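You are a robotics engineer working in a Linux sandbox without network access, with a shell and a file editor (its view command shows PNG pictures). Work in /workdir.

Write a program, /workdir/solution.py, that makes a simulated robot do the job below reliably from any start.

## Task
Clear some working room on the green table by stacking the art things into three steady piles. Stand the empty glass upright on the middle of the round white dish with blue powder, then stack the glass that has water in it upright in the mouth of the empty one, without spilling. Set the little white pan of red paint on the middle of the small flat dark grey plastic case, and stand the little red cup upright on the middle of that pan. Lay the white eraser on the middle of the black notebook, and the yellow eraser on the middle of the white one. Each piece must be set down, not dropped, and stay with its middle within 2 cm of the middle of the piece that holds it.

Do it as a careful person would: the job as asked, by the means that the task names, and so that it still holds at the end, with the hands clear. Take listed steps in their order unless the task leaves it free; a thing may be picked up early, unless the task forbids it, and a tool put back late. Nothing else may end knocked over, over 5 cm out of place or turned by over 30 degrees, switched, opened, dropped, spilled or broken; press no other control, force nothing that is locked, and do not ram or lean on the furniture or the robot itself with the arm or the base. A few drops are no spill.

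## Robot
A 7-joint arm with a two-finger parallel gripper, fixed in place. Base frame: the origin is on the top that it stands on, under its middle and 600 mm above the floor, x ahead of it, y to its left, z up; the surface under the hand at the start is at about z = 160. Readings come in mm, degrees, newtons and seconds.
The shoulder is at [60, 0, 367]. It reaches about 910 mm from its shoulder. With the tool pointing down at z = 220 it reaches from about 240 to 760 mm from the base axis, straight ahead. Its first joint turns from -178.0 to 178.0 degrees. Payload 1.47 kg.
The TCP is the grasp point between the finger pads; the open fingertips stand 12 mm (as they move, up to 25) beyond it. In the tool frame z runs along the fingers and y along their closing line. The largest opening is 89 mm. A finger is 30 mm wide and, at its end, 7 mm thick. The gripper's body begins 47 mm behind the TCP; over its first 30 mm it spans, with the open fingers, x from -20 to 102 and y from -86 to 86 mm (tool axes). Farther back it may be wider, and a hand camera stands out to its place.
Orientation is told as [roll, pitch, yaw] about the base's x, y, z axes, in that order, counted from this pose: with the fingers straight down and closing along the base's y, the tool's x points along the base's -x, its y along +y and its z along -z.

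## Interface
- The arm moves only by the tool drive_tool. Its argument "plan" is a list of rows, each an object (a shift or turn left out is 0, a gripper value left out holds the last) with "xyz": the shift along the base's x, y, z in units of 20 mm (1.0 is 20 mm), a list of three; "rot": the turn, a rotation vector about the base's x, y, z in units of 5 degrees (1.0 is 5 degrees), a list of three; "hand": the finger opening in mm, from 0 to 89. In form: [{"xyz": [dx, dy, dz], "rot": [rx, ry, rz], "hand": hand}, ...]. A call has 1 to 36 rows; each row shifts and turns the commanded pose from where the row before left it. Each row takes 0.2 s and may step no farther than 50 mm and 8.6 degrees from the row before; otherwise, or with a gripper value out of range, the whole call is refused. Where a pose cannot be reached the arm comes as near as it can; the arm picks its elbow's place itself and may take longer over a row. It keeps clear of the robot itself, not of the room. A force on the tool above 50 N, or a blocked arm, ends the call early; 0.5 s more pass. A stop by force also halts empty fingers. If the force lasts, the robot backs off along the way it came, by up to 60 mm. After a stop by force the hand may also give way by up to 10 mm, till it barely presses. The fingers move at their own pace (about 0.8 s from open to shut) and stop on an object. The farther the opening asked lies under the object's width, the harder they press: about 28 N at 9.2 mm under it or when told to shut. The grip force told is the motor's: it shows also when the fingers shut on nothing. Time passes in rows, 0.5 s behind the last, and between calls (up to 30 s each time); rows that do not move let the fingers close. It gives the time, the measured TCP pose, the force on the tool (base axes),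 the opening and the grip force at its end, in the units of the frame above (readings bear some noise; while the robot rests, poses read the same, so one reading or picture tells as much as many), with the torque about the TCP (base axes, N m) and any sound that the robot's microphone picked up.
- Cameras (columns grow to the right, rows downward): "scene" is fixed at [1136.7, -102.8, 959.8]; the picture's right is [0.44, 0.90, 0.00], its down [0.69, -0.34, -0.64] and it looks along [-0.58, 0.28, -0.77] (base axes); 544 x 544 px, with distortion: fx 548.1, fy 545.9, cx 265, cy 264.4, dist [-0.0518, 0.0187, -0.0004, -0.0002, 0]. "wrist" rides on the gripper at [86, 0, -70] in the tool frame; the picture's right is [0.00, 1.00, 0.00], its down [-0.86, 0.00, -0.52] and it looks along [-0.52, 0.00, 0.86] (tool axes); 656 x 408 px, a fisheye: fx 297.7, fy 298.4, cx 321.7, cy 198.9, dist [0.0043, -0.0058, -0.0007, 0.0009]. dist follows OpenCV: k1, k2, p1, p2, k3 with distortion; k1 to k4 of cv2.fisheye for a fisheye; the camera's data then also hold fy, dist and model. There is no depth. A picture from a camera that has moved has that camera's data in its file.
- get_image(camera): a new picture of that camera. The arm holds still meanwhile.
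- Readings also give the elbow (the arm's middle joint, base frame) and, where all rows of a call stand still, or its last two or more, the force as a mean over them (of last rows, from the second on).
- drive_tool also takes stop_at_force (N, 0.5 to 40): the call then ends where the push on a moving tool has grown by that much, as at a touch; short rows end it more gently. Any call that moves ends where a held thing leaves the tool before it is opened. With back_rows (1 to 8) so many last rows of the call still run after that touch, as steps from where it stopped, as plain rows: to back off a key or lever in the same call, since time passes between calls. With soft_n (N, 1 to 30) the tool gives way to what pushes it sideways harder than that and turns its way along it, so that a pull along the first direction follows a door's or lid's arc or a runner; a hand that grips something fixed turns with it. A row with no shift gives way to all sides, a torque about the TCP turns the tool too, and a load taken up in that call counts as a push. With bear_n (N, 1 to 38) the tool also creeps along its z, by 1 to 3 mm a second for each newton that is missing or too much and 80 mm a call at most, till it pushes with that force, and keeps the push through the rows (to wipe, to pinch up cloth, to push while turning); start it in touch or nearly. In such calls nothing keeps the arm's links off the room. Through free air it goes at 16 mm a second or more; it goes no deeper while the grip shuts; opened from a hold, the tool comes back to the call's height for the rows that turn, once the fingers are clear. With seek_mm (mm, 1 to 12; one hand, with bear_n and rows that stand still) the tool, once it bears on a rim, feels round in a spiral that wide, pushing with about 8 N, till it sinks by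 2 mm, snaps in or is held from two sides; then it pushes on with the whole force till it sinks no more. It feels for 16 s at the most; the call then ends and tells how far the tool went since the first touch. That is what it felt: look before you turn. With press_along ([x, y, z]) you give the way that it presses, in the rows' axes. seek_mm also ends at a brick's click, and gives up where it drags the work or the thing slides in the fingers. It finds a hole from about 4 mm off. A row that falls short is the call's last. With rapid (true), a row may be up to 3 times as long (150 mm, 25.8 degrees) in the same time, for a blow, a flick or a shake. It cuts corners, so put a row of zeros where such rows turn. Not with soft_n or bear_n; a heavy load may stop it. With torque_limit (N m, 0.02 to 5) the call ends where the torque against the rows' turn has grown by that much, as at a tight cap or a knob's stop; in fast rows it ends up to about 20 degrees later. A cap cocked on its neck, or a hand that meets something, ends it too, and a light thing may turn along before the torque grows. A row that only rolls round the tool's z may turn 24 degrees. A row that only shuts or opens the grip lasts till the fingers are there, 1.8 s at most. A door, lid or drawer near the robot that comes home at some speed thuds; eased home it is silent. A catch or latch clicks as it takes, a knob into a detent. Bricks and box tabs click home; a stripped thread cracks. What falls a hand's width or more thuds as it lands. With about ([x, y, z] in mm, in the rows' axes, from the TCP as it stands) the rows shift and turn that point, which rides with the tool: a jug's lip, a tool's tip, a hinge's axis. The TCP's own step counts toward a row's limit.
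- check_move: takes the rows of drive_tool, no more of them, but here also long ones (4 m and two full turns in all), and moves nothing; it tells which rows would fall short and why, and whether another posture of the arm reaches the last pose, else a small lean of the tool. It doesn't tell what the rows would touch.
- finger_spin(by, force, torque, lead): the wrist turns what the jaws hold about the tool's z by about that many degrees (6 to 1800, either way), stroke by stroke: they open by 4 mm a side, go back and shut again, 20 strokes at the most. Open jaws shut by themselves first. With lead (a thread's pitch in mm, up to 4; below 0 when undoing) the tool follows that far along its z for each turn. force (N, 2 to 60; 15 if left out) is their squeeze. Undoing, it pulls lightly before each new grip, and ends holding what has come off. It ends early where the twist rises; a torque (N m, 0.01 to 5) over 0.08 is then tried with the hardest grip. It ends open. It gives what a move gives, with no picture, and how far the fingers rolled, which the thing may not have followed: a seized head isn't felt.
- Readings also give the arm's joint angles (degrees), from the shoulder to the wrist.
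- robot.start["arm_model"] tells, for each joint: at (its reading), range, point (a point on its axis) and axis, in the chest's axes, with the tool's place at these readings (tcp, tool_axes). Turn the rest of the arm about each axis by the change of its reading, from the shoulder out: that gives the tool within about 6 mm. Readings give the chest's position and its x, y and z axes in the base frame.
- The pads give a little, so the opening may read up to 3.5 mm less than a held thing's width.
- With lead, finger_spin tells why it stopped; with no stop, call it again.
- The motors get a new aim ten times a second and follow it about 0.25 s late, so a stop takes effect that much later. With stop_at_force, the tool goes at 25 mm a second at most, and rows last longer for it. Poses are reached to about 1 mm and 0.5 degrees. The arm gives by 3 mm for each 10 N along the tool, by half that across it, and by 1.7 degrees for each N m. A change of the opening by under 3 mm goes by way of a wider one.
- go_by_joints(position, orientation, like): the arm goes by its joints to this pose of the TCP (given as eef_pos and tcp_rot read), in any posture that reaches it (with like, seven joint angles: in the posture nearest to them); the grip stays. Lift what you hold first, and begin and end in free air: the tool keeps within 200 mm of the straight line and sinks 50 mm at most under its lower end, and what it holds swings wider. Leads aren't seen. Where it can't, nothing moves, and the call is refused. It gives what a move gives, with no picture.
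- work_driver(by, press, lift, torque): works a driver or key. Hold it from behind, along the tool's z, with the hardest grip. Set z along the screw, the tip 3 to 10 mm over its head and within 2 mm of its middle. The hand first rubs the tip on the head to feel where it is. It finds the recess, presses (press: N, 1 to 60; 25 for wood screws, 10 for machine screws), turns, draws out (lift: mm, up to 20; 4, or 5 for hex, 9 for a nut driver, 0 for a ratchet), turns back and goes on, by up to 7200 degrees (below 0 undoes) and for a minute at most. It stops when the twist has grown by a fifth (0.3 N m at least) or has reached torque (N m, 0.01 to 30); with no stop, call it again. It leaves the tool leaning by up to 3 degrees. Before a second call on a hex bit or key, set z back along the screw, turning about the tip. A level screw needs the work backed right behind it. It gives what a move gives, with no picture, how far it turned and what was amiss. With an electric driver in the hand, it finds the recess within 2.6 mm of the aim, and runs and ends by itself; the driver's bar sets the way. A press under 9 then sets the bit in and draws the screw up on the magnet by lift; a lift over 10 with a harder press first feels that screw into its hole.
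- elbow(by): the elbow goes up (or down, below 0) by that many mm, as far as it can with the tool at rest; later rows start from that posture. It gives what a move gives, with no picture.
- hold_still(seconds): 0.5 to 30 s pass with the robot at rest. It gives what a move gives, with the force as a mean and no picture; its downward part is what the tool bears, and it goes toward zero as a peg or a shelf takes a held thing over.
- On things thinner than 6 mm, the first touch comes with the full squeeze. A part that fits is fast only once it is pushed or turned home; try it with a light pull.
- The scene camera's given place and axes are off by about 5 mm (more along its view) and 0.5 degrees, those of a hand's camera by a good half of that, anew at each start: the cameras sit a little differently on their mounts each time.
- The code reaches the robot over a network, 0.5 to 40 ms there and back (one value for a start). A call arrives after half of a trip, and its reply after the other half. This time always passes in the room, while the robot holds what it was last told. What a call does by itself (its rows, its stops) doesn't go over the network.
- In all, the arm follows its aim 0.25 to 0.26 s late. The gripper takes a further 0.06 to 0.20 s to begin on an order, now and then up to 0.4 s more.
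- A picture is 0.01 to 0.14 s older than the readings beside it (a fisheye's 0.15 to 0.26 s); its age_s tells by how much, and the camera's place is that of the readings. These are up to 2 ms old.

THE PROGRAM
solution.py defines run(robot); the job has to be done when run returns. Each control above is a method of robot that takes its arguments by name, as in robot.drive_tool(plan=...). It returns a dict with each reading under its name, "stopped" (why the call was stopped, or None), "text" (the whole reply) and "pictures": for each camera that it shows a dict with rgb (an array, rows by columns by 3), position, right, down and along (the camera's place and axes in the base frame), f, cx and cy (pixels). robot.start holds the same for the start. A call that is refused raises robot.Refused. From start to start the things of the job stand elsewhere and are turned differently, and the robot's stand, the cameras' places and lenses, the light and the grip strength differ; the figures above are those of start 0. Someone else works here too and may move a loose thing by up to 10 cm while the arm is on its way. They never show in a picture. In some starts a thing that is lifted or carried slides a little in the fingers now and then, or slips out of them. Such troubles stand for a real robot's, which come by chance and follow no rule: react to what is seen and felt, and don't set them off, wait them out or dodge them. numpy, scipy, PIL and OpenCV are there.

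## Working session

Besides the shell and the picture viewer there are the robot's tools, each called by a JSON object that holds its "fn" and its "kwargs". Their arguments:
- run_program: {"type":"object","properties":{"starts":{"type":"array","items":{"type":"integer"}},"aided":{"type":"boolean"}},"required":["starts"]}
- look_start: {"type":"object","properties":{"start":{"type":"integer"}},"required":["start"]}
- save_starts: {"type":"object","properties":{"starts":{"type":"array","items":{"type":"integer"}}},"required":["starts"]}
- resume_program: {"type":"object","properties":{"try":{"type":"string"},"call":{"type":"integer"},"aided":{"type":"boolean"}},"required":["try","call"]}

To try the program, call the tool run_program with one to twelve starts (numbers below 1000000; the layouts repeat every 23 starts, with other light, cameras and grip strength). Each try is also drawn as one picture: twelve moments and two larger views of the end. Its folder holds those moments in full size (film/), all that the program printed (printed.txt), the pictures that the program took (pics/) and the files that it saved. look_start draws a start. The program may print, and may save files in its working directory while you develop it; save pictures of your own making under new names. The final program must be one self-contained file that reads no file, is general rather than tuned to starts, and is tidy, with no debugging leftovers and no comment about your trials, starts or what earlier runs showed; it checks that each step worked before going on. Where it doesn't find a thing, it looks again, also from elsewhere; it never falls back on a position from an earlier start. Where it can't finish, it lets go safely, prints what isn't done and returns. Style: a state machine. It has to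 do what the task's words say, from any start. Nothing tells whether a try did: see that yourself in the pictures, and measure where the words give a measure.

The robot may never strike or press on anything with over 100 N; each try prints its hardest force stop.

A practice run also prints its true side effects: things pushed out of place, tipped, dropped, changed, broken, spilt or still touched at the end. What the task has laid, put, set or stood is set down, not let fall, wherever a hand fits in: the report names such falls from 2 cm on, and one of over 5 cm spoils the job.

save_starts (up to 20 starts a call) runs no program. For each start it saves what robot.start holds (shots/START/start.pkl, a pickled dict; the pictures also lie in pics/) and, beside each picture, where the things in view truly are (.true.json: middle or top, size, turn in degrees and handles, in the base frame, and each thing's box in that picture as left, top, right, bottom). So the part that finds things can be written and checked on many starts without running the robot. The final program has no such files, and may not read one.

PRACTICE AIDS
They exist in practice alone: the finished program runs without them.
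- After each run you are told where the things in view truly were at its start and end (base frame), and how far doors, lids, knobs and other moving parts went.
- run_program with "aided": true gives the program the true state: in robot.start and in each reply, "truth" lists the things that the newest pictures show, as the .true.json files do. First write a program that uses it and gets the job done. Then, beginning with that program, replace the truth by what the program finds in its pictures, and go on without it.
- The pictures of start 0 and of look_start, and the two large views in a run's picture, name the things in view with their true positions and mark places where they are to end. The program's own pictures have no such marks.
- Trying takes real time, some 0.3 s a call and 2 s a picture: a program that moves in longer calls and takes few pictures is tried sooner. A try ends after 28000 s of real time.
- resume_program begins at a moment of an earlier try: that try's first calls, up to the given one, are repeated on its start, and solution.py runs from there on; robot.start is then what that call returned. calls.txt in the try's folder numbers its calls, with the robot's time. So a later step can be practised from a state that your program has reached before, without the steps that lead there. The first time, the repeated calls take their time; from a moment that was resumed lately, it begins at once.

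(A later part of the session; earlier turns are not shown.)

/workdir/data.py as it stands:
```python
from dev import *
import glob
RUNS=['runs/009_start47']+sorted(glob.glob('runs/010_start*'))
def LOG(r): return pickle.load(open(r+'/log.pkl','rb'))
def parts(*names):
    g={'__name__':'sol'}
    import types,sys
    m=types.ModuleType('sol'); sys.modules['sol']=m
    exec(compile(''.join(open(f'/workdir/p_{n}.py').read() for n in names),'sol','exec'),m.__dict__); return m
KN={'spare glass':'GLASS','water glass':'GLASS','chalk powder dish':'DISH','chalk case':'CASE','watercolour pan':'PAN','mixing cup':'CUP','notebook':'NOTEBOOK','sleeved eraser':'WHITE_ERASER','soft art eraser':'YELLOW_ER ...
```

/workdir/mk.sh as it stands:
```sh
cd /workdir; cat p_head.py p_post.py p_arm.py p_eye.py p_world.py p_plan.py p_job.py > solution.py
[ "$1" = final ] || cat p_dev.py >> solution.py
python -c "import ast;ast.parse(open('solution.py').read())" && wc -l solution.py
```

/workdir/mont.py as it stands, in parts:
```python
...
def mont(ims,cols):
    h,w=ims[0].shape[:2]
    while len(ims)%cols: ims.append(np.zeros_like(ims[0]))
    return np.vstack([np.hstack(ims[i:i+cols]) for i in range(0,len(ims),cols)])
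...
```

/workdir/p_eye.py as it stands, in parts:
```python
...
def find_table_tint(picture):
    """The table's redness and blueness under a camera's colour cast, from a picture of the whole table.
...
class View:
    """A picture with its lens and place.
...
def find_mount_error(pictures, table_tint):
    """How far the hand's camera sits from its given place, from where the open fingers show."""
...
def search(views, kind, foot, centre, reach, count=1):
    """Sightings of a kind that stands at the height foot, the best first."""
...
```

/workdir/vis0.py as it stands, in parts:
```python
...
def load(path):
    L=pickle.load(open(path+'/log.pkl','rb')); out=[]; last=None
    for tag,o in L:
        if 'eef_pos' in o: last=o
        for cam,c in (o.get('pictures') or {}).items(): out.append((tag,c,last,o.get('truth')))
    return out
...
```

```bash
cd /workdir && sh mk.sh final && awk 'length>120{print FILENAME": "FNR": "length}' solution.py; grep -n -i -E 'open\(|pickle|truth|trace|debug|start [0-9]|trial' solution.py; python -m pyflakes solution.py 2>&1 | head; python - <<'E'
import ast,re
s=open('/workdir/solution.py').read(); t=ast.parse(s)
names=[n.name for n in ast.walk(t) if isinstance(n,(ast.FunctionDef,ast.ClassDef))]
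names+=[x.id for n in ast.walk(t) if isinstance(n,ast.Assign) for tt in n.targets for x in ast.walk(tt) if isinstance(x,ast.Name) and x.id.isupper()]
print([n for n in set(names) if len(re.findall(r'\b'+n+r'\b',s))<2])
E
cp solution.py v/final_b.py
```

```text
1299 solution.py
370:        trials = error + shifts @ CAMERA_AXES_ON_TOOL
371:        pixels = views[0].project(views[0].from_tool(pairs - trials[:, None, None]))
373:        error = trials[(values[..., 0] - values[..., 1]).mean(1).argmax()]
856:    trials = raised(pose, max(z - pose[2], 0)) + shifts
857:    return trials[Posture(trials).in_reach.argmax()]
python3.13: No module named pyflakes
['give_up', 'approach', 'nest', 'take', 'check', 'put_back', 'next_step', 'inspect', 'park', 'release', 'recover', 'set_down', 'tell_glasses', 'carry']
```

```bash
cd /workdir && sed -i 's/\btrials\b/candidates/g' p_eye.py p_plan.py && sh mk.sh final && awk 'length>120{print FILENAME": "FNR": "length}' solution.py; grep -n candidates solution.py; cp solution.py v/final_b.py; tail -5 solution.py
```

```text
1299 solution.py
370:        candidates = error + shifts @ CAMERA_AXES_ON_TOOL
371:        pixels = views[0].project(views[0].from_tool(pairs - candidates[:, None, None]))
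373:        error = candidates[(values[..., 0] - values[..., 1]).mean(1).argmax()]
856:    candidates = raised(pose, max(z - pose[2], 0)) + shifts
857:    return candidates[Posture(candidates).in_reach.argmax()]
        self.move(raised(self.arm.aim, HOVER), 50)


def run(robot):
    Job(robot).run()
```

{"fn": "run_program", "kwargs": {"starts": [1012,1013,1014,1015,1016,1017,1018,1019,1020,1021,1022,1023]}}

```text
start 1012: the program ran to its end; ended at 297 s after 126 calls; force stops 0; side effects: none; picture: runs/029_start1012/film.png
truly, at the start (base frame, mm): spare glass middle [699.0, 276.0, 206.0], turned -2.0 degrees; chalk powder dish middle [855.0, 246.0, 165.0], turned -170.0 degrees; water glass middle [916.0, 50.0, 206.0], turned -99.0 degrees; watercolour pan middle [409.0, 100.0, 166.0], turned -66.0 degrees; chalk case middle [588.0, 264.0, 165.0], turned -91.0 degrees; mixing cup middle [440.0, 224.0, 170.0], turned -125.0 degrees; sleeved eraser middle [706.0, 200.0, 166.0], turned -180.0 degrees; notebook middle [475.0, 430.0, 167.0], turned 3.0 degrees; soft art eraser middle [453.0, 281.0, 166.0], turned 180.0 degrees; electric pencil sharpener plug middle [450.0, -5.0, 175.0], turned -180.0 degrees; light box power button middle [445.0, -95.0, 182.0], slid to -0.0 (shut 0.0, open 2.0); electric pencil sharpener cord middle [545.0, 34.0, 168.0]; chalk case lid middle [588.0, 264.0, 171.0], turned to -0.0 degrees (shut 0.0, open 140.0)
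truly, at the end (base frame, mm): spare glass middle [855.0, 249.0, 215.0], turned -8.0 degrees; chalk powder dish middle [855.0, 246.0, 165.0], turned -170.0 degrees; water glass middle [855.0, 249.0, 289.0], turned -85.0 degrees; watercolour pan middle [587.0, 263.0, 178.0], turned 90.0 degrees; chalk case middle [588.0, 264.0, 165.0], turned -91.0 degrees; mixing cup middle [587.0, 266.0, 193.0], turned -89.0 degrees; sleeved eraser middle [475.0, 432.0, 179.0], turned -87.0 degrees; notebook middle [475.0, 430.0, 167.0], turned 3.0 degrees; soft art eraser middle [475.0, 431.0, 191.0], turned 93.0 degrees; electric pencil sharpener plug middle [450.0, -5.0, 175.0], turned -180.0 degrees; electric pencil sharpener cord middle [545.0, 34.0, 168.0]; chalk case lid middle [588.0, 264.0, 171.0], turned to -0.0 degrees (shut 0.0, open 140.0); light box power button middle [445.0, -95.0, 182.0], slid to -0.0 (shut 0.0, open 2.0); electric pencil sharpener middle [700.0, 5.0, 216.0], turned -180.0 degrees; shavings drawer middle [700.0, 28.0, 186.0], turned 180.0 degrees
truly, parts that move: light box power button slides from 0 (shut) to 2 (open) mm: -0 at the start, -0 to -0 on the way, -0 at the end; chalk case lid turns from 0 (shut) to 140 (open) degrees: -0 at the start, -0 to -0 on the way, -0 at the end
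The empty glass is on the dish, 1 mm from its middle.
The glass of water is on the empty glass, 0 mm from its middle.
The paint pan is on the grey case, 1 mm from its middle.
The red cup is on the paint pan, 1 mm from its middle.
The white eraser is on the notebook, 2 mm from its middle.
The yellow eraser is on the white eraser, 0 mm from its middle.
All three piles stand.

start 1013: the program ran to its end; ended at 550 s after 204 calls; force stops 0; side effects: none; picture: runs/029_start1013/film.png
truly, at the start (base frame, mm): spare glass middle [880.0, 271.0, 206.0], turned 162.0 degrees; chalk powder dish middle [740.0, 170.0, 165.0], turned 180.0 degrees; water glass middle [908.0, 113.0, 206.0], turned -135.0 degrees; watercolour pan middle [469.0, 100.0, 166.0], turned -40.0 degrees; chalk case middle [646.0, 125.0, 165.0], turned 15.0 degrees; mixing cup middle [499.0, 183.0, 170.0], turned 107.0 degrees; sleeved eraser middle [666.0, 245.0, 166.0], turned 180.0 degrees; notebook middle [461.0, 399.0, 167.0], turned 65.0 degrees; soft art eraser middle [404.0, 54.0, 167.0], turned 180.0 degrees
truly, at the end (base frame, mm): spare glass middle [742.0, 170.0, 215.0], turned 158.0 degrees; chalk powder dish middle [740.0, 170.0, 165.0], turned 180.0 degrees; water glass middle [742.0, 170.0, 289.0], turned -129.0 degrees; watercolour pan middle [646.0, 124.0, 178.0], turned 60.0 degrees; chalk case middle [646.0, 125.0, 165.0], turned 15.0 degrees; mixing cup middle [499.0, 183.0, 170.0], turned 107.0 degrees; sleeved eraser middle [462.0, 399.0, 179.0], turned 155.0 degrees; notebook middle [461.0, 399.0, 167.0], turned 65.0 degrees; soft art eraser middle [466.0, 397.0, 191.0], turned 157.0 degrees; electric pencil sharpener plug middle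 [450.0, -5.0, 175.0], turned 180.0 degrees; electric pencil sharpener cord middle [545.0, 34.0, 168.0]; chalk case lid middle [646.0, 125.0, 171.0], turned to -0.0 degrees (shut 0.0, open 140.0); light box power button middle [445.0, -95.0, 182.0], slid to -0.0 (shut 0.0, open 2.0); electric pencil sharpener middle [700.0, 5.0, 216.0], turned 180.0 degrees; shavings drawer middle [700.0, 27.0, 186.0], turned 180.0 degrees
truly, parts that move: chalk case lid turns from 0 (shut) to 140 (open) degrees: -0 at the start, -0 to -0 on the way, -0 at the end; light box power button slides from 0 (shut) to 2 (open) mm: -0 at the start, -0 to -0 on the way, -0 at the end
The empty glass is on the dish, 1 mm from its middle.
The glass of water is on the empty glass, 0 mm from its middle.
The paint pan is on the grey case, 1 mm from its middle.
APPROACH: the red cup is seen at ever new places
APPROACH: the red cup is seen at ever new places
APPROACH: the red cup is seen at ever new places
APPROACH: the red cup is seen at ever new places
APPROACH: the red cup is seen at ever new places
APPROACH: the red cup is seen at ever new places
APPROACH: the red cup is seen at ever new places
The white eraser is on the notebook, 1 mm from its middle.
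TAKE: the fingers met something 4 mm short of the yellow eraser
The yellow eraser is on the white eraser, 5 mm from its middle.
Not done: the red cup is not on the paint pan.

start 1014: the program ran to its end; ended at 300 s after 124 calls; force stops 0; side effects: none; picture: runs/029_start1014/film.png
truly, at the start (base frame, mm): spare glass middle [778.0, -297.0, 206.0], turned 148.0 degrees; chalk powder dish middle [688.0, -392.0, 165.0], turned -97.0 degrees; water glass middle [839.0, -426.0, 206.0], turned 146.0 degrees; watercolour pan middle [443.0, -175.0, 166.0], turned -179.0 degrees; chalk case middle [485.0, -269.0, 165.0], turned 40.0 degrees; mixing cup middle [573.0, -219.0, 170.0], turned 135.0 degrees; sleeved eraser middle [549.0, -291.0, 166.0], turned 135.0 degrees; notebook middle [677.0, -6.0, 167.0], turned 119.0 degrees; soft art eraser middle [533.0, -95.0, 166.0], turned 135.0 degrees; electric pencil sharpener plug middle [350.0, -286.0, 175.0], turned 135.0 degrees; chalk case lid middle [485.0, -269.0, 171.0], turned to -0.0 degrees (shut 0.0, open 140.0); electric pencil sharpener cord middle [445.0, -326.0, 168.0]; light box power button middle [283.0, -346.0, 182.0], slid to -0.0 (shut 0.0, open 2.0)
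truly, at the end (base frame, mm): spare glass middle [688.0, -394.0, 215.0], turned 118.0 degrees; chalk powder dish middle [688.0, -393.0, 165.0], turned -97.0 degrees; water glass middle [688.0, -394.0, 288.0], turned 153.0 degrees; watercolour pan middle [486.0, -268.0, 178.0], turned -138.0 degrees; chalk case middle [485.0, -269.0, 165.0], turned 40.0 degrees; mixing cup middle [488.0, -267.0, 193.0], turned -135.0 degrees; sleeved eraser middle [676.0, -2.0, 179.0], turned -151.0 degrees; notebook middle [677.0, -6.0, 167.0], turned 119.0 degrees; soft art eraser middle [675.0, -3.0, 191.0], turned -150.0 degrees; chalk case lid middle [485.0, -269.0, 171.0], turned to -0.0 degrees (shut 0.0, open 140.0); electric pencil sharpener plug middle [350.0, -286.0, 175.0], turned 135.0 degrees; electric pencil sharpener cord middle [445.0, -326.0, 168.0]; light box power button middle [283.0, -346.0, 182.0], slid to -0.0 (shut 0.0, open 2.0); electric pencil sharpener middle [534.0, -456.0, 216.0], turned 135.0 degrees; shavings drawer middle [550.0, -440.0, 186.0], turned 135.0 degrees
truly, parts that move: chalk case lid turns from 0 (shut) to 140 (open) degrees: -0 at the start, -0 to -0 on the way, -0 at the end; light box power button slides from 0 (shut) to 2 (open) mm: -0 at the start, -0 to -0 on the way, -0 at the end
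The empty glass is on the dish, 1 mm from its middle.
The glass of water is on the empty glass, 1 mm from its middle.
The paint pan is on the grey case, 1 mm from its middle.
The red cup is on the paint pan, 2 mm from its middle.
The white eraser is on the notebook, 1 mm from its middle.
The yellow eraser is on the white eraser, 1 mm from its middle.
All three piles stand.

start 1015: the program ran to its end; ended at 334 s after 138 calls; force stops 0; side effects: none; picture: runs/029_start1015/film.png
truly, at the start (base frame, mm): spare glass middle [806.0, 337.0, 206.0], turned 32.0 degrees; chalk powder dish middle [728.0, 202.0, 165.0], turned -115.0 degrees; water glass middle [853.0, 45.0, 206.0], turned -147.0 degrees; watercolour pan middle [421.0, 175.0, 166.0], turned -66.0 degrees; chalk case middle [580.0, 281.0, 165.0], turned 105.0 degrees; mixing cup middle [446.0, 276.0, 170.0], turned 56.0 degrees; sleeved eraser middle [574.0, 159.0, 166.0], turned 180.0 degrees; notebook middle [494.0, 460.0, 167.0], turned -28.0 degrees; soft art eraser middle [421.0, 109.0, 166.0], turned 180.0 degrees; light box power button middle [445.0, -45.0, 182.0], slid to -0.0 (shut 0.0, open 2.0); spray bottle trigger middle [142.0, -196.0, 225.0], turned to -0.0 degrees (shut 0.0, open 20.0); electric pencil sharpener plug middle [450.0, 45.0, 175.0], turned 180.0 degrees
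truly, at the end (base frame, mm): spare glass middle [729.0, 203.0, 215.0], turned 4.0 degrees; chalk powder dish middle [728.0, 202.0, 165.0], turned -115.0 degrees; water glass middle [729.0, 203.0, 288.0], turned -154.0 degrees; watercolour pan middle [581.0, 280.0, 178.0], turned -75.0 degrees; chalk case middle [580.0, 281.0, 165.0], turned 105.0 degrees; mixing cup middle [582.0, 280.0, 193.0], turned 96.0 degrees; sleeved eraser middle [498.0, 458.0, 179.0], turned 63.0 degrees; notebook middle [494.0, 460.0, 167.0], turned -28.0 degrees; soft art eraser middle [500.0, 458.0, 191.0], turned -133.0 degrees; electric pencil sharpener plug middle [450.0, 45.0, 175.0], turned 180.0 degrees; electric pencil sharpener cord middle [545.0, 84.0, 169.0]; light box power button middle [445.0, -45.0, 182.0], slid to -0.0 (shut 0.0, open 2.0); chalk case lid middle [580.0, 281.0, 171.0], turned to -0.0 degrees (shut 0.0, open 140.0); electric pencil sharpener middle [700.0, 55.0, 216.0], turned 180.0 degrees; shavings drawer middle [700.0, 77.0, 186.0], turned 180.0 degrees
truly, parts that move: light box power button slides from 0 (shut) to 2 (open) mm: -0 at the start, -0 to -0 on the way, -0 at the end; spray bottle trigger turns from 0 (shut) to 20 (open) degrees: -0 at the start, -0 to -0 on the way, -0 at the end; chalk case lid turns from 0 (shut) to 140 (open) degrees: -0 at the start, -0 to -0 on the way, -0 at the end
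The empty glass is on the dish, 1 mm from its middle.
The glass of water is on the empty glass, 0 mm from its middle.
The paint pan is on the grey case, 2 mm from its middle.
TAKE: the fingers did not close on the red cup
The red cup is on the paint pan, 2 mm from its middle.
The white eraser is on the notebook, 2 mm from its middle.
The yellow eraser is on the white eraser, 2 mm from its middle.
All three piles stand.

start 1016: the program ran to its end; ended at 292 s after 126 calls; force stops 0; side effects: none; picture: runs/029_start1016/film.png
truly, at the start (base frame, mm): spare glass middle [639.0, 261.0, 206.0], turned 115.0 degrees; chalk powder dish middle [806.0, 322.0, 165.0], turned -138.0 degrees; water glass middle [862.0, 69.0, 206.0], turned -173.0 degrees; watercolour pan middle [392.0, 294.0, 166.0], turned -94.0 degrees; chalk case middle [534.0, 313.0, 165.0], turned -128.0 degrees; mixing cup middle [458.0, 209.0, 170.0], turned -179.0 degrees; sleeved eraser middle [619.0, 159.0, 166.0], turned -180.0 degrees; notebook middle [471.0, 519.0, 167.0], turned 52.0 degrees; soft art eraser middle [400.0, 144.0, 166.0], turned -180.0 degrees; chalk case lid middle [534.0, 313.0, 171.0], turned to -0.0 degrees (shut 0.0, open 140.0); electric pencil sharpener plug middle [450.0, 45.0, 175.0], turned -180.0 degrees; electric pencil sharpener cord middle [545.0, 84.0, 168.0]; electric pencil sharpener middle [700.0, 55.0, 216.0], turned -180.0 degrees; light box power button middle [445.0, -45.0, 182.0], slid to -0.0 (shut 0.0, open 2.0); shavings drawer middle [700.0, 78.0, 186.0], turned 180.0 degrees
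truly, at the end (base frame, mm): spare glass middle [806.0, 323.0, 215.0], turned 114.0 degrees; chalk powder dish middle [806.0, 322.0, 165.0], turned -138.0 degrees; water glass middle [806.0, 323.0, 289.0], turned -154.0 degrees; watercolour pan middle [533.0, 313.0, 178.0], turned -129.0 degrees; chalk case middle [534.0, 313.0, 165.0], turned -128.0 degrees; mixing cup middle [536.0, 314.0, 193.0], turned -125.0 degrees; sleeved eraser middle [472.0, 521.0, 179.0], turned 142.0 degrees; notebook middle [471.0, 519.0, 167.0], turned 52.0 degrees; soft art eraser middle [474.0, 519.0, 191.0], turned -39.0 degrees; electric pencil sharpener plug middle [450.0, 45.0, 175.0], turned -180.0 degrees; electric pencil sharpener cord middle [545.0, 84.0, 168.0]; chalk case lid middle [534.0, 313.0, 171.0], turned to -0.0 degrees (shut 0.0, open 140.0); light box power button middle [445.0, -45.0, 182.0], slid to -0.0 (shut 0.0, open 2.0); electric pencil sharpener middle [700.0, 55.0, 216.0], turned -180.0 degrees; shavings drawer middle [700.0, 78.0, 186.0], turned 180.0 degrees
truly, parts that move: chalk case lid turns from 0 (shut) to 140 (open) degrees: -0 at the start, -0 to -0 on the way, -0 at the end; light box power button slides from 0 (shut) to 2 (open) mm: -0 at the start, -0 to -0 on the way, -0 at the end
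The empty glass is on the dish, 1 mm from its middle.
The glass of water is on the empty glass, 1 mm from its middle.
The paint pan is on the grey case, 0 mm from its middle.
The red cup is on the paint pan, 0 mm from its middle.
The white eraser is on the notebook, 1 mm from its middle.
The yellow eraser is on the white eraser, 1 mm from its middle.
All three piles stand.

start 1017: the program ran to its end; ended at 344 s after 139 calls; force stops 0; side effects: none; picture: runs/029_start1017/film.png
truly, at the start (base frame, mm): spare glass middle [680.0, 360.0, 206.0], turned 180.0 degrees; chalk powder dish middle [818.0, 243.0, 165.0], turned -40.0 degrees; water glass middle [931.0, 12.0, 206.0], turned -114.0 degrees; watercolour pan middle [393.0, 167.0, 166.0], turned -29.0 degrees; chalk case middle [638.0, 273.0, 165.0], turned 121.0 degrees; mixing cup middle [538.0, 300.0, 170.0], turned 101.0 degrees; sleeved eraser middle [640.0, 149.0, 166.0], turned 180.0 degrees; notebook middle [460.0, 463.0, 167.0], turned 113.0 degrees; soft art eraser middle [388.0, 250.0, 166.0], turned 180.0 degrees; light box power button middle [445.0, -45.0, 182.0], slid to -0.0 (shut 0.0, open 2.0); spray bottle trigger middle [142.0, -196.0, 225.0], turned to -0.0 degrees (shut 0.0, open 20.0); electric pencil sharpener plug middle [450.0, 45.0, 175.0], turned 180.0 degrees; light box middle [610.0, -185.0, 171.0], turned 180.0 degrees; glue cap middle [260.0, -70.0, 76.0], turned 180.0 degrees; electric pencil sharpener cord middle [545.0, 84.0, 168.0]; glue stick middle [260.0, -70.0, 41.0], turned 180.0 degrees
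truly, at the end (base frame, mm): spare glass middle [819.0, 243.0, 215.0], turned 167.0 degrees; chalk powder dish middle [818.0, 243.0, 165.0], turned -40.0 degrees; water glass middle [819.0, 242.0, 288.0], turned -97.0 degrees; watercolour pan middle [640.0, 273.0, 178.0], turned -57.0 degrees; chalk case middle [638.0, 273.0, 165.0], turned 121.0 degrees; mixing cup middle [641.0, 272.0, 193.0], turned -58.0 degrees; sleeved eraser middle [460.0, 468.0, 179.0], turned -157.0 degrees; notebook middle [460.0, 463.0, 167.0], turned 113.0 degrees; soft art eraser middle [459.0, 466.0, 191.0], turned -156.0 degrees; electric pencil sharpener plug middle [450.0, 45.0, 175.0], turned 180.0 degrees; electric pencil sharpener cord middle [545.0, 84.0, 168.0]; light box power button middle [445.0, -45.0, 182.0], slid to -0.0 (shut 0.0, open 2.0); chalk case lid middle [638.0, 273.0, 171.0], turned to -0.0 degrees (shut 0.0, open 140.0); electric pencil sharpener middle [700.0, 55.0, 216.0], turned 180.0 degrees; shavings drawer middle [700.0, 77.0, 186.0], turned 180.0 degrees
truly, parts that move: light box power button slides from 0 (shut) to 2 (open) mm: -0 at the start, -0 to -0 on the way, -0 at the end; spray bottle trigger turns from 0 (shut) to 20 (open) degrees: -0 at the start, -0 to -0 on the way, -0 at the end; chalk case lid turns from 0 (shut) to 140 (open) degrees: -0 at the start, -0 to -0 on the way, -0 at the end
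The empty glass is on the dish, 1 mm from its middle.
The glass of water is on the empty glass, 1 mm from its middle.
TAKE: the fingers did not close on the paint pan
The paint pan is on the grey case, 1 mm from its middle.
The red cup is on the paint pan, 0 mm from its middle.
The white eraser is on the notebook, 2 mm from its middle.
The yellow eraser is on the white eraser, 2 mm from its middle.
All three piles stand.

start 1018: the program ran to its end; ended at 300 s after 122 calls; force stops 0; side effects: none; picture: runs/029_start1018/film.png
truly, at the start (base frame, mm): spare glass middle [655.0, 319.0, 206.0], turned 13.0 degrees; chalk powder dish middle [844.0, 355.0, 165.0], turned -160.0 degrees; water glass middle [894.0, 15.0, 206.0], turned 58.0 degrees; watercolour pan middle [391.0, 293.0, 166.0], turned -139.0 degrees; chalk case middle [564.0, 285.0, 165.0], turned 126.0 degrees; mixing cup middle [471.0, 185.0, 170.0], turned -97.0 degrees; sleeved eraser middle [589.0, 224.0, 166.0], turned -180.0 degrees; notebook middle [514.0, 526.0, 167.0], turned -99.0 degrees; soft art eraser middle [459.0, 318.0, 166.0], turned 180.0 degrees; electric pencil sharpener plug middle [450.0, 45.0, 175.0], turned -180.0 degrees; chalk case lid middle [564.0, 285.0, 171.0], turned to -0.0 degrees (shut 0.0, open 140.0); electric pencil sharpener cord middle [545.0, 84.0, 168.0]; light box power button middle [445.0, -45.0, 182.0], slid to -0.0 (shut 0.0, open 2.0)
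truly, at the end (base frame, mm): spare glass middle [844.0, 356.0, 215.0], turned 9.0 degrees; chalk powder dish middle [844.0, 355.0, 165.0], turned -160.0 degrees; water glass middle [844.0, 356.0, 288.0], turned 82.0 degrees; watercolour pan middle [563.0, 287.0, 178.0], turned 126.0 degrees; chalk case middle [564.0, 285.0, 165.0], turned 126.0 degrees; mixing cup middle [563.0, 289.0, 193.0], turned 122.0 degrees; sleeved eraser middle [513.0, 525.0, 179.0], turned 171.0 degrees; notebook middle [514.0, 526.0, 167.0], turned -99.0 degrees; soft art eraser middle [512.0, 525.0, 191.0], turned 171.0 degrees; electric pencil sharpener plug middle [450.0, 45.0, 175.0], turned -180.0 degrees; electric pencil sharpener cord middle [545.0, 84.0, 168.0]; light box power button middle [445.0, -45.0, 182.0], slid to -0.0 (shut 0.0, open 2.0); chalk case lid middle [564.0, 285.0, 171.0], turned to -0.0 degrees (shut 0.0, open 140.0); electric pencil sharpener middle [700.0, 55.0, 216.0], turned -180.0 degrees; shavings drawer middle [700.0, 78.0, 186.0], turned 180.0 degrees
truly, parts that move: chalk case lid turns from 0 (shut) to 140 (open) degrees: -0 at the start, -0 to -0 on the way, -0 at the end; light box power button slides from 0 (shut) to 2 (open) mm: -0 at the start, -0 to -0 on the way, -0 at the end
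The empty glass is on the dish, 1 mm from its middle.
The glass of water is on the empty glass, 0 mm from its middle.
The paint pan is on the grey case, 2 mm from its middle.
The red cup is on the paint pan, 4 mm from its middle.
The white eraser is on the notebook, 1 mm from its middle.
The yellow eraser is on the white eraser, 1 mm from its middle.
All three piles stand.

start 1019: the program ran to its end; ended at 355 s after 143 calls; force stops 0; side effects: none; picture: runs/029_start1019/film.png
truly, at the start (base frame, mm): spare glass middle [680.0, 310.0, 206.0], turned 180.0 degrees; chalk powder dish middle [740.0, 170.0, 165.0], turned 180.0 degrees; water glass middle [907.0, 110.0, 206.0], turned 172.0 degrees; watercolour pan middle [391.0, 75.0, 166.0], turned -165.0 degrees; chalk case middle [568.0, 272.0, 165.0], turned 138.0 degrees; mixing cup middle [497.0, 309.0, 170.0], turned -79.0 degrees; sleeved eraser middle [530.0, 184.0, 166.0], turned 180.0 degrees; notebook middle [692.0, 451.0, 167.0], turned -88.0 degrees; soft art eraser middle [538.0, 114.0, 166.0], turned 180.0 degrees
truly, at the end (base frame, mm): spare glass middle [741.0, 173.0, 215.0], turned 168.0 degrees; chalk powder dish middle [740.0, 170.0, 165.0], turned 180.0 degrees; water glass middle [742.0, 173.0, 290.0], turned 179.0 degrees; watercolour pan middle [568.0, 273.0, 178.0], turned -42.0 degrees; chalk case middle [568.0, 272.0, 165.0], turned 138.0 degrees; mixing cup middle [567.0, 276.0, 193.0], turned -44.0 degrees; sleeved eraser middle [694.0, 450.0, 179.0], turned -177.0 degrees; notebook middle [692.0, 451.0, 167.0], turned -88.0 degrees; soft art eraser middle [694.0, 454.0, 191.0], turned -12.0 degrees; electric pencil sharpener plug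 middle [450.0, -5.0, 175.0], turned 180.0 degrees; electric pencil sharpener cord middle [545.0, 34.0, 168.0]; chalk case lid middle [568.0, 272.0, 171.0], turned to -0.0 degrees (shut 0.0, open 140.0); light box power button middle [445.0, -95.0, 182.0], slid to -0.0 (shut 0.0, open 2.0); electric pencil sharpener middle [700.0, 5.0, 216.0], turned 180.0 degrees; shavings drawer middle [700.0, 27.0, 186.0], turned 180.0 degrees
truly, parts that move: chalk case lid turns from 0 (shut) to 140 (open) degrees: -0 at the start, -0 to -0 on the way, -0 at the end; light box power button slides from 0 (shut) to 2 (open) mm: -0 at the start, -0 to -0 on the way, -0 at the end
The empty glass is on the dish, 1 mm from its middle.
The glass of water is on the empty glass, 1 mm from its middle.
The paint pan is on the grey case, 2 mm from its middle.
TAKE: the fingers did not close on the red cup
The red cup is on the paint pan, 2 mm from its middle.
The white eraser is on the notebook, 2 mm from its middle.
The yellow eraser is on the white eraser, 3 mm from its middle.
All three piles stand.

start 1020: the program ran to its end; ended at 309 s after 133 calls; force stops 0; side effects: none; picture: runs/029_start1020/film.png
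truly, at the start (base frame, mm): spare glass middle [680.0, 360.0, 206.0], turned -180.0 degrees; chalk powder dish middle [799.0, 253.0, 165.0], turned -73.0 degrees; water glass middle [944.0, 46.0, 206.0], turned -80.0 degrees; watercolour pan middle [465.0, 262.0, 166.0], turned 99.0 degrees; chalk case middle [598.0, 345.0, 165.0], turned 52.0 degrees; mixing cup middle [519.0, 179.0, 170.0], turned -114.0 degrees; sleeved eraser middle [652.0, 175.0, 166.0], turned -180.0 degrees; notebook middle [487.0, 495.0, 167.0], turned -102.0 degrees; soft art eraser middle [649.0, 238.0, 166.0], turned -180.0 degrees; electric pencil sharpener plug middle [450.0, 45.0, 175.0], turned -180.0 degrees; electric pencil sharpener cord middle [545.0, 84.0, 168.0]; chalk case lid middle [598.0, 345.0, 171.0], turned to -0.0 degrees (shut 0.0, open 140.0)
truly, at the end (base frame, mm): spare glass middle [800.0, 256.0, 215.0], turned 169.0 degrees; chalk powder dish middle [799.0, 253.0, 165.0], turned -73.0 degrees; water glass middle [800.0, 256.0, 288.0], turned -63.0 degrees; watercolour pan middle [597.0, 345.0, 178.0], turned 51.0 degrees; chalk case middle [598.0, 345.0, 165.0], turned 51.0 degrees; mixing cup middle [597.0, 348.0, 193.0], turned -129.0 degrees; sleeved eraser middle [486.0, 496.0, 179.0], turned 168.0 degrees; notebook middle [487.0, 495.0, 167.0], turned -102.0 degrees; soft art eraser middle [486.0, 497.0, 191.0], turned -12.0 degrees; electric pencil sharpener plug middle [450.0, 45.0, 175.0], turned -180.0 degrees; electric pencil sharpener cord middle [545.0, 84.0, 168.0]; light box power button middle [445.0, -45.0, 182.0], slid to -0.0 (shut 0.0, open 2.0); electric pencil sharpener middle [700.0, 55.0, 216.0], turned -180.0 degrees; chalk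 case lid middle [598.0, 345.0, 171.0], turned to -0.0 degrees (shut 0.0, open 140.0); shavings drawer middle [700.0, 78.0, 186.0], turned 180.0 degrees
truly, parts that move: chalk case lid turns from 0 (shut) to 140 (open) degrees: -0 at the start, -0 to -0 on the way, -0 at the end; light box power button slides from 0 (shut) to 2 (open) mm: -0 at the start, -0 to -0 on the way, -0 at the end
The empty glass is on the dish, 2 mm from its middle.
The glass of water is on the empty glass, 1 mm from its middle.
The paint pan is on the grey case, 1 mm from its middle.
The red cup is on the paint pan, 1 mm from its middle.
The white eraser is on the notebook, 1 mm from its middle.
The yellow eraser is on the white eraser, 3 mm from its middle.
All three piles stand.

start 1021: the program ran to its end; ended at 294 s after 124 calls; force stops 0; side effects: none; picture: runs/029_start1021/film.png
truly, at the start (base frame, mm): spare glass middle [711.0, 324.0, 206.0], turned -53.0 degrees; chalk powder dish middle [845.0, 325.0, 165.0], turned 81.0 degrees; water glass middle [931.0, 136.0, 206.0], turned -179.0 degrees; watercolour pan middle [443.0, 187.0, 166.0], turned 121.0 degrees; chalk case middle [591.0, 324.0, 165.0], turned 159.0 degrees; mixing cup middle [390.0, 120.0, 170.0], turned 82.0 degrees; sleeved eraser middle [671.0, 212.0, 166.0], turned 180.0 degrees; notebook middle [446.0, 503.0, 167.0], turned -177.0 degrees; soft art eraser middle [393.0, 247.0, 166.0], turned 180.0 degrees
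truly, at the end (base frame, mm): spare glass middle [846.0, 324.0, 215.0], turned -57.0 degrees; chalk powder dish middle [845.0, 325.0, 165.0], turned 81.0 degrees; water glass middle [846.0, 324.0, 289.0], turned -165.0 degrees; watercolour pan middle [592.0, 323.0, 178.0], turned 159.0 degrees; chalk case middle [591.0, 324.0, 165.0], turned 159.0 degrees; mixing cup middle [593.0, 324.0, 193.0], turned -23.0 degrees; sleeved eraser middle [443.0, 501.0, 179.0], turned -88.0 degrees; notebook middle [446.0, 503.0, 167.0], turned -177.0 degrees; soft art eraser middle [444.0, 500.0, 191.0], turned -87.0 degrees; electric pencil sharpener plug middle [450.0, 45.0, 175.0], turned 180.0 degrees; electric pencil sharpener cord middle [545.0, 84.0, 168.0]; light box power button middle [445.0, -45.0, 182.0], slid to -0.0 (shut 0.0, open 2.0); electric pencil sharpener middle [700.0, 55.0, 216.0], turned 180.0 degrees; chalk case lid middle [591.0, 324.0, 171.0], turned to -0.0 degrees (shut 0.0, open 140.0); shavings drawer middle [700.0, 77.0, 186.0], turned 180.0 degrees
truly, parts that move: light box power button slides from 0 (shut) to 2 (open) mm: -0 at the start, -0 to -0 on the way, -0 at the end; chalk case lid turns from 0 (shut) to 140 (open) degrees: -0 at the start, -0 to -0 on the way, -0 at the end
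The empty glass is on the dish, 1 mm from its middle.
The glass of water is on the empty glass, 1 mm from its middle.
The paint pan is on the grey case, 0 mm from its middle.
The red cup is on the paint pan, 1 mm from its middle.
The white eraser is on the notebook, 2 mm from its middle.
The yellow eraser is on the white eraser, 2 mm from its middle.
All three piles stand.

start 1022: the program ran to its end; ended at 297 s after 126 calls; force stops 0; side effects: none; picture: runs/029_start1022/film.png
truly, at the start (base frame, mm): spare glass middle [680.0, 360.0, 206.0], turned 180.0 degrees; chalk powder dish middle [815.0, 266.0, 165.0], turned -65.0 degrees; water glass middle [889.0, -90.0, 206.0], turned 124.0 degrees; watercolour pan middle [420.0, 281.0, 166.0], turned 155.0 degrees; chalk case middle [533.0, 155.0, 165.0], turned 42.0 degrees; mixing cup middle [624.0, 266.0, 170.0], turned -148.0 degrees; sleeved eraser middle [685.0, 180.0, 166.0], turned 180.0 degrees; notebook middle [495.0, 440.0, 167.0], turned -90.0 degrees; soft art eraser middle [442.0, 331.0, 166.0], turned 180.0 degrees; electric pencil sharpener plug middle [450.0, 45.0, 175.0], turned 180.0 degrees; light box power button middle [445.0, -45.0, 182.0], slid to -0.0 (shut 0.0, open 2.0); chalk case lid middle [533.0, 155.0, 171.0], turned to -0.0 degrees (shut 0.0, open 140.0); electric pencil sharpener cord middle [545.0, 84.0, 168.0]
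truly, at the end (base frame, mm): spare glass middle [816.0, 268.0, 215.0], turned 170.0 degrees; chalk powder dish middle [815.0, 266.0, 165.0], turned -65.0 degrees; water glass middle [816.0, 268.0, 288.0], turned 150.0 degrees; watercolour pan middle [533.0, 155.0, 178.0], turned -138.0 degrees; chalk case middle [533.0, 155.0, 165.0], turned 42.0 degrees; mixing cup middle [534.0, 158.0, 193.0], turned -136.0 degrees; sleeved eraser middle [493.0, 441.0, 179.0], turned 180.0 degrees; notebook middle [495.0, 440.0, 167.0], turned -90.0 degrees; soft art eraser middle [493.0, 439.0, 191.0], turned -180.0 degrees; electric pencil sharpener plug middle [450.0, 45.0, 175.0], turned 180.0 degrees; chalk case lid middle [533.0, 155.0, 171.0], turned to -0.0 degrees (shut 0.0, open 140.0); electric pencil sharpener cord middle [545.0, 84.0, 168.0]; light box power button middle [445.0, -45.0, 182.0], slid to -0.0 (shut 0.0, open 2.0); electric pencil sharpener middle [700.0, 55.0, 216.0], turned 180.0 degrees; shavings drawer middle [700.0, 77.0, 186.0], turned 180.0 degrees
truly, parts that move: light box power button slides from 0 (shut) to 2 (open) mm: -0 at the start, -0 to -0 on the way, -0 at the end; chalk case lid turns from 0 (shut) to 140 (open) degrees: -0 at the start, -0 to -0 on the way, -0 at the end
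The empty glass is on the dish, 1 mm from its middle.
The glass of water is on the empty glass, 1 mm from its middle.
The paint pan is on the grey case, 1 mm from its middle.
The red cup is on the paint pan, 2 mm from its middle.
The white eraser is on the notebook, 2 mm from its middle.
The yellow eraser is on the white eraser, 1 mm from its middle.
All three piles stand.

start 1023: the program ran to its end; ended at 321 s after 131 calls; force stops 0; side effects: none; picture: runs/029_start1023/film.png
truly, at the start (base frame, mm): spare glass middle [829.0, 336.0, 206.0], turned 179.0 degrees; chalk powder dish middle [672.0, 310.0, 165.0], turned 175.0 degrees; water glass middle [873.0, 139.0, 206.0], turned -155.0 degrees; watercolour pan middle [386.0, 237.0, 166.0], turned -108.0 degrees; chalk case middle [561.0, 296.0, 165.0], turned 0.0 degrees; mixing cup middle [404.0, 128.0, 170.0], turned -154.0 degrees; sleeved eraser middle [539.0, 199.0, 166.0], turned 180.0 degrees; notebook middle [495.0, 440.0, 167.0], turned -90.0 degrees; soft art eraser middle [640.0, 157.0, 166.0], turned 180.0 degrees
truly, at the end (base frame, mm): spare glass middle [672.0, 310.0, 215.0], turned -178.0 degrees; chalk powder dish middle [672.0, 310.0, 165.0], turned 175.0 degrees; water glass middle [672.0, 310.0, 289.0], turned -128.0 degrees; watercolour pan middle [562.0, 295.0, 178.0], turned 3.0 degrees; chalk case middle [561.0, 296.0, 165.0], turned 0.0 degrees; mixing cup middle [563.0, 293.0, 193.0], turned 2.0 degrees; sleeved eraser middle [494.0, 439.0, 179.0], turned -180.0 degrees; notebook middle [495.0, 440.0, 167.0], turned -90.0 degrees; soft art eraser middle [495.0, 437.0, 191.0], turned 165.0 degrees; electric pencil sharpener plug middle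 [450.0, 45.0, 175.0], turned 180.0 degrees; electric pencil sharpener cord middle [545.0, 84.0, 168.0]; chalk case lid middle [561.0, 296.0, 171.0], turned to -0.0 degrees (shut 0.0, open 140.0); light box power button middle [445.0, -45.0, 182.0], slid to -0.0 (shut 0.0, open 2.0); electric pencil sharpener middle [700.0, 55.0, 216.0], turned 180.0 degrees; shavings drawer middle [700.0, 77.0, 186.0], turned 180.0 degrees
truly, parts that move: chalk case lid turns from 0 (shut) to 140 (open) degrees: -0 at the start, -0 to -0 on the way, -0 at the end; light box power button slides from 0 (shut) to 2 (open) mm: -0 at the start, -0 to -0 on the way, -0 at the end
The empty glass is on the dish, 0 mm from its middle.
The glass of water is on the empty glass, 0 mm from its middle.
The paint pan is on the grey case, 2 mm from its middle.
The red cup is on the paint pan, 2 mm from its middle.
The white eraser is on the notebook, 1 mm from its middle.
The yellow eraser is on the white eraser, 1 mm from its middle.
All three piles stand.
```

```bash
cd /workdir && sed -n 62,112p runs/029_start1013/calls.txt | cut -c1-200; ls runs/029_start1013/pics | tr '\n' ' ' | cut -c1-1500; cat runs/029_start1013/pics/$(ls runs/029_start1013/pics | grep wrist.json | sed -n 22p)
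```

```text
62 155.5 s drive_tool
63 156.4 s drive_tool
64 159.7 s drive_tool
65 162.2 s drive_tool
66 163.4 s drive_tool
67 165.1 s drive_tool
68 170.3 s drive_tool
69 170.3 s get_image
70 172.6 s drive_tool
71 178.3 s drive_tool
72 179.4 s drive_tool
73 181.7 s drive_tool
74 181.9 s get_image
75 186.5 s drive_tool
76 189.0 s drive_tool
77 189.0 s get_image
78 195.0 s drive_tool
79 195.0 s get_image
80 200.8 s drive_tool
81 200.8 s get_image
82 206.5 s drive_tool
83 206.6 s get_image
84 212.7 s drive_tool
85 212.7 s get_image
86 218.8 s drive_tool
87 218.8 s get_image
88 226.1 s drive_tool
89 226.2 s get_image
90 232.1 s drive_tool
91 232.1 s get_image
92 238.5 s drive_tool
93 238.6 s get_image
94 244.4 s drive_tool
95 244.4 s get_image
96 250.4 s drive_tool
97 250.5 s get_image
98 256.1 s drive_tool
99 256.1 s get_image
100 263.5 s drive_tool
101 263.6 s get_image
102 269.5 s drive_tool
103 269.5 s get_image
104 275.2 s drive_tool
105 275.2 s get_image
106 281.1 s drive_tool
107 281.1 s get_image
108 287.1 s drive_tool
109 287.1 s get_image
110 292.9 s drive_tool
111 293.0 s get_image
112 300.4 s drive_tool
000_scene.json 000_scene.png 000_wrist.json 000_wrist.png 005_wrist.json 005_wrist.png 007_wrist.json 007_wrist.png 009_wrist.json 009_wrist.png 012_wrist.json 012_wrist.png 014_wrist.json 014_wrist.png 017_wrist.json 017_wrist.png 020_wrist.json 020_wrist.png 022_wrist.json 022_wrist.png 025_wrist.json 025_wrist.png 034_wrist.json 034_wrist.png 040_wrist.json 040_wrist.png 043_wrist.json 043_wrist.png 055_wrist.json 055_wrist.png 060_wrist.json 060_wrist.png 062_wrist.json 062_wrist.png 064_wrist.json 064_wrist.png 070_wrist.json 070_wrist.png 077_wrist.json 077_wrist.png 087_wrist.json 087_wrist.png 093_wrist.json 093_wrist.png 097_wrist.json 097_wrist.png 099_wrist.json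 099_wrist.png 102_wrist.json 102_wrist.png 104_wrist.json 104_wrist.png 107_wrist.json 107_wrist.png 109_wrist.json 109_wrist.png 112_wrist.json 112_wrist.png 114_wrist.json 114_wrist.png 117_wrist.json 117_wrist.png 119_wrist.json 119_wrist.png 121_wrist.json 121_wrist.png 124_wrist.json 124_wrist.png 126_wrist.json 126_wrist.png 128_wrist.json 128_wrist.png 131_wrist.json 131_wrist.png 133_wrist.json 133_wrist.png 135_wrist.json 135_wrist.png 138_wrist.json 138_wrist.png 140_wrist.json 140_wrist.png 142_wrist.json 142_wrist.png 145_wrist.json 145_wrist.png 147_wrist.json 147_wrist.png 149_wrist.json 149_wrist.png 152_wrist.json 152_wrist.png 154_wrist.json 154_wrist.png 156_wrist.json 156_wrist.png 159_wrist.json 159_wrist.png 161_wrist.json 161_wrist.png 163_wrist.json 163_wrist.png 166_wrist.json 166_wr
{"position": [606.3, 203.1, 272.0], "right": [0.2078, -0.9782, -0.0028], "down": [-0.4683, -0.102, 0.8776], "along": [-0.8588, -0.1811, -0.4793], "f": 297.7, "cx": 321.7, "cy": 198.9, "fy": 298.4, "dist": [0.0043, -0.0058, -0.0007, 0.0009], "model": "fisheye", "age_s": 0.236}
```

```bash
cd /workdir && python - <<'E'
import cv2,numpy as np,json
from data import mont
ims=[]
for n in (93,97,99,102,104,107):
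    f=f'runs/029_start1013/pics/{n:03d}_wrist'
    j=json.load(open(f+'.json')); print(n,j['position'],j['along'])
    im=cv2.imread(f+'.png'); cv2.putText(im,str(n),(5,15),0,0.5,(0,255,255),1); ims.append(im)
cv2.imwrite('v/a.png',mont(ims,2))
E
```

```text
93 [676.7, 105.2, 367.3] [-0.0153, 0.0069, -0.9998]
97 [606.3, 203.1, 272.0] [-0.8588, -0.1811, -0.4793]
99 [534.9, 151.2, 359.2] [-0.0189, 0.0143, -0.9997]
102 [603.5, 209.9, 272.6] [-0.8457, -0.228, -0.4825]
104 [537.4, 155.4, 359.4] [-0.0165, 0.0124, -0.9998]
107 [603.4, 209.8, 273.2] [-0.8445, -0.2224, -0.4873]
```

View /workdir/v/a.png

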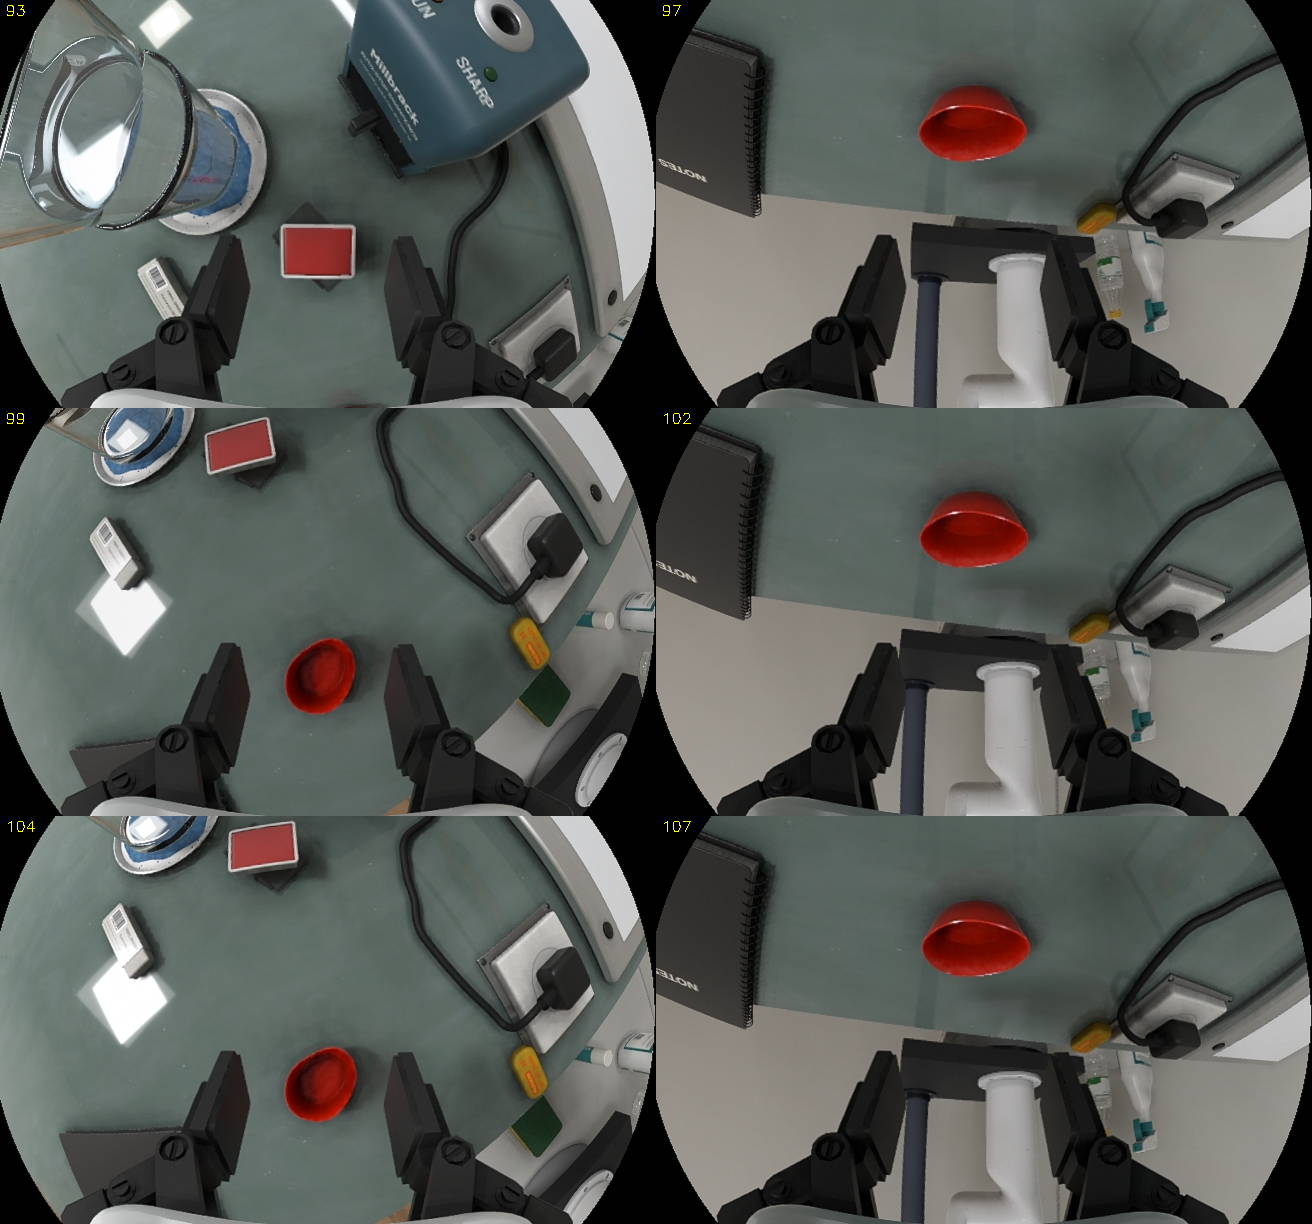

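```bash
cd /workdir && cat > t_1013.py <<'E'
from data import *
import json
S=parts('head','post','arm','eye','world','plan')
def pic(run,n):
    f=f'runs/{run}/pics/{n:03d}_wrist'; j=json.load(open(f+'.json')); j['rgb']=cv2.imread(f+'.png')[:,:,::-1]; return j
if __name__=='__main__':
    run='029_start1013'
    P=[pic(run,n) for n in (5,7,9,12,14,17)]
    tint=np.median([S.find_table_tint(p) for p in P],0); me=S.find_mount_error(P,tint)
    for n in (97,99,102,104):
        v=S.View(pic(run,n),tint,55,me); o=S.search([v],S.CUP,160,np.array([499,183.]),135,2)[0]
        ray=np.array([499,183,177])-v.origin
        print(n,'error',np.round(o.xy-[499,183],1),'yaw',round(o.yaw),'score',round(float(o.score),2),'slant',round(np.degrees(np.arctan2(np.hypot(*ray[:2]),-ray[2]))))
E
OMP_NUM_THREADS=1 python t_1013.py; grep -h '^  plan' runs/0{17,18,20,27,28}*/trace.txt | python -c "
import sys,collections,re
c=collections.Counter()
for l in sys.stdin:
    p=eval(re.search(r'\[.*?\]',l).group(0)); c[round(p[4])]+=1
print(sorted(c.items()))"
```

```text
97 error [ 6.5 -4.5] yaw 45 score 0.59 slant 49
99 error [-1. -1.] yaw 105 score 0.77 slant 15
102 error [ 6.5 -3.5] yaw 51 score 0.58 slant 48
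104 error [-1.  -0.5] yaw 105 score 0.77 slant 15
[(-15, 6), (0, 105), (15, 19), (30, 9), (35, 7), (40, 3), (45, 1), (50, 51), (55, 1)]
```

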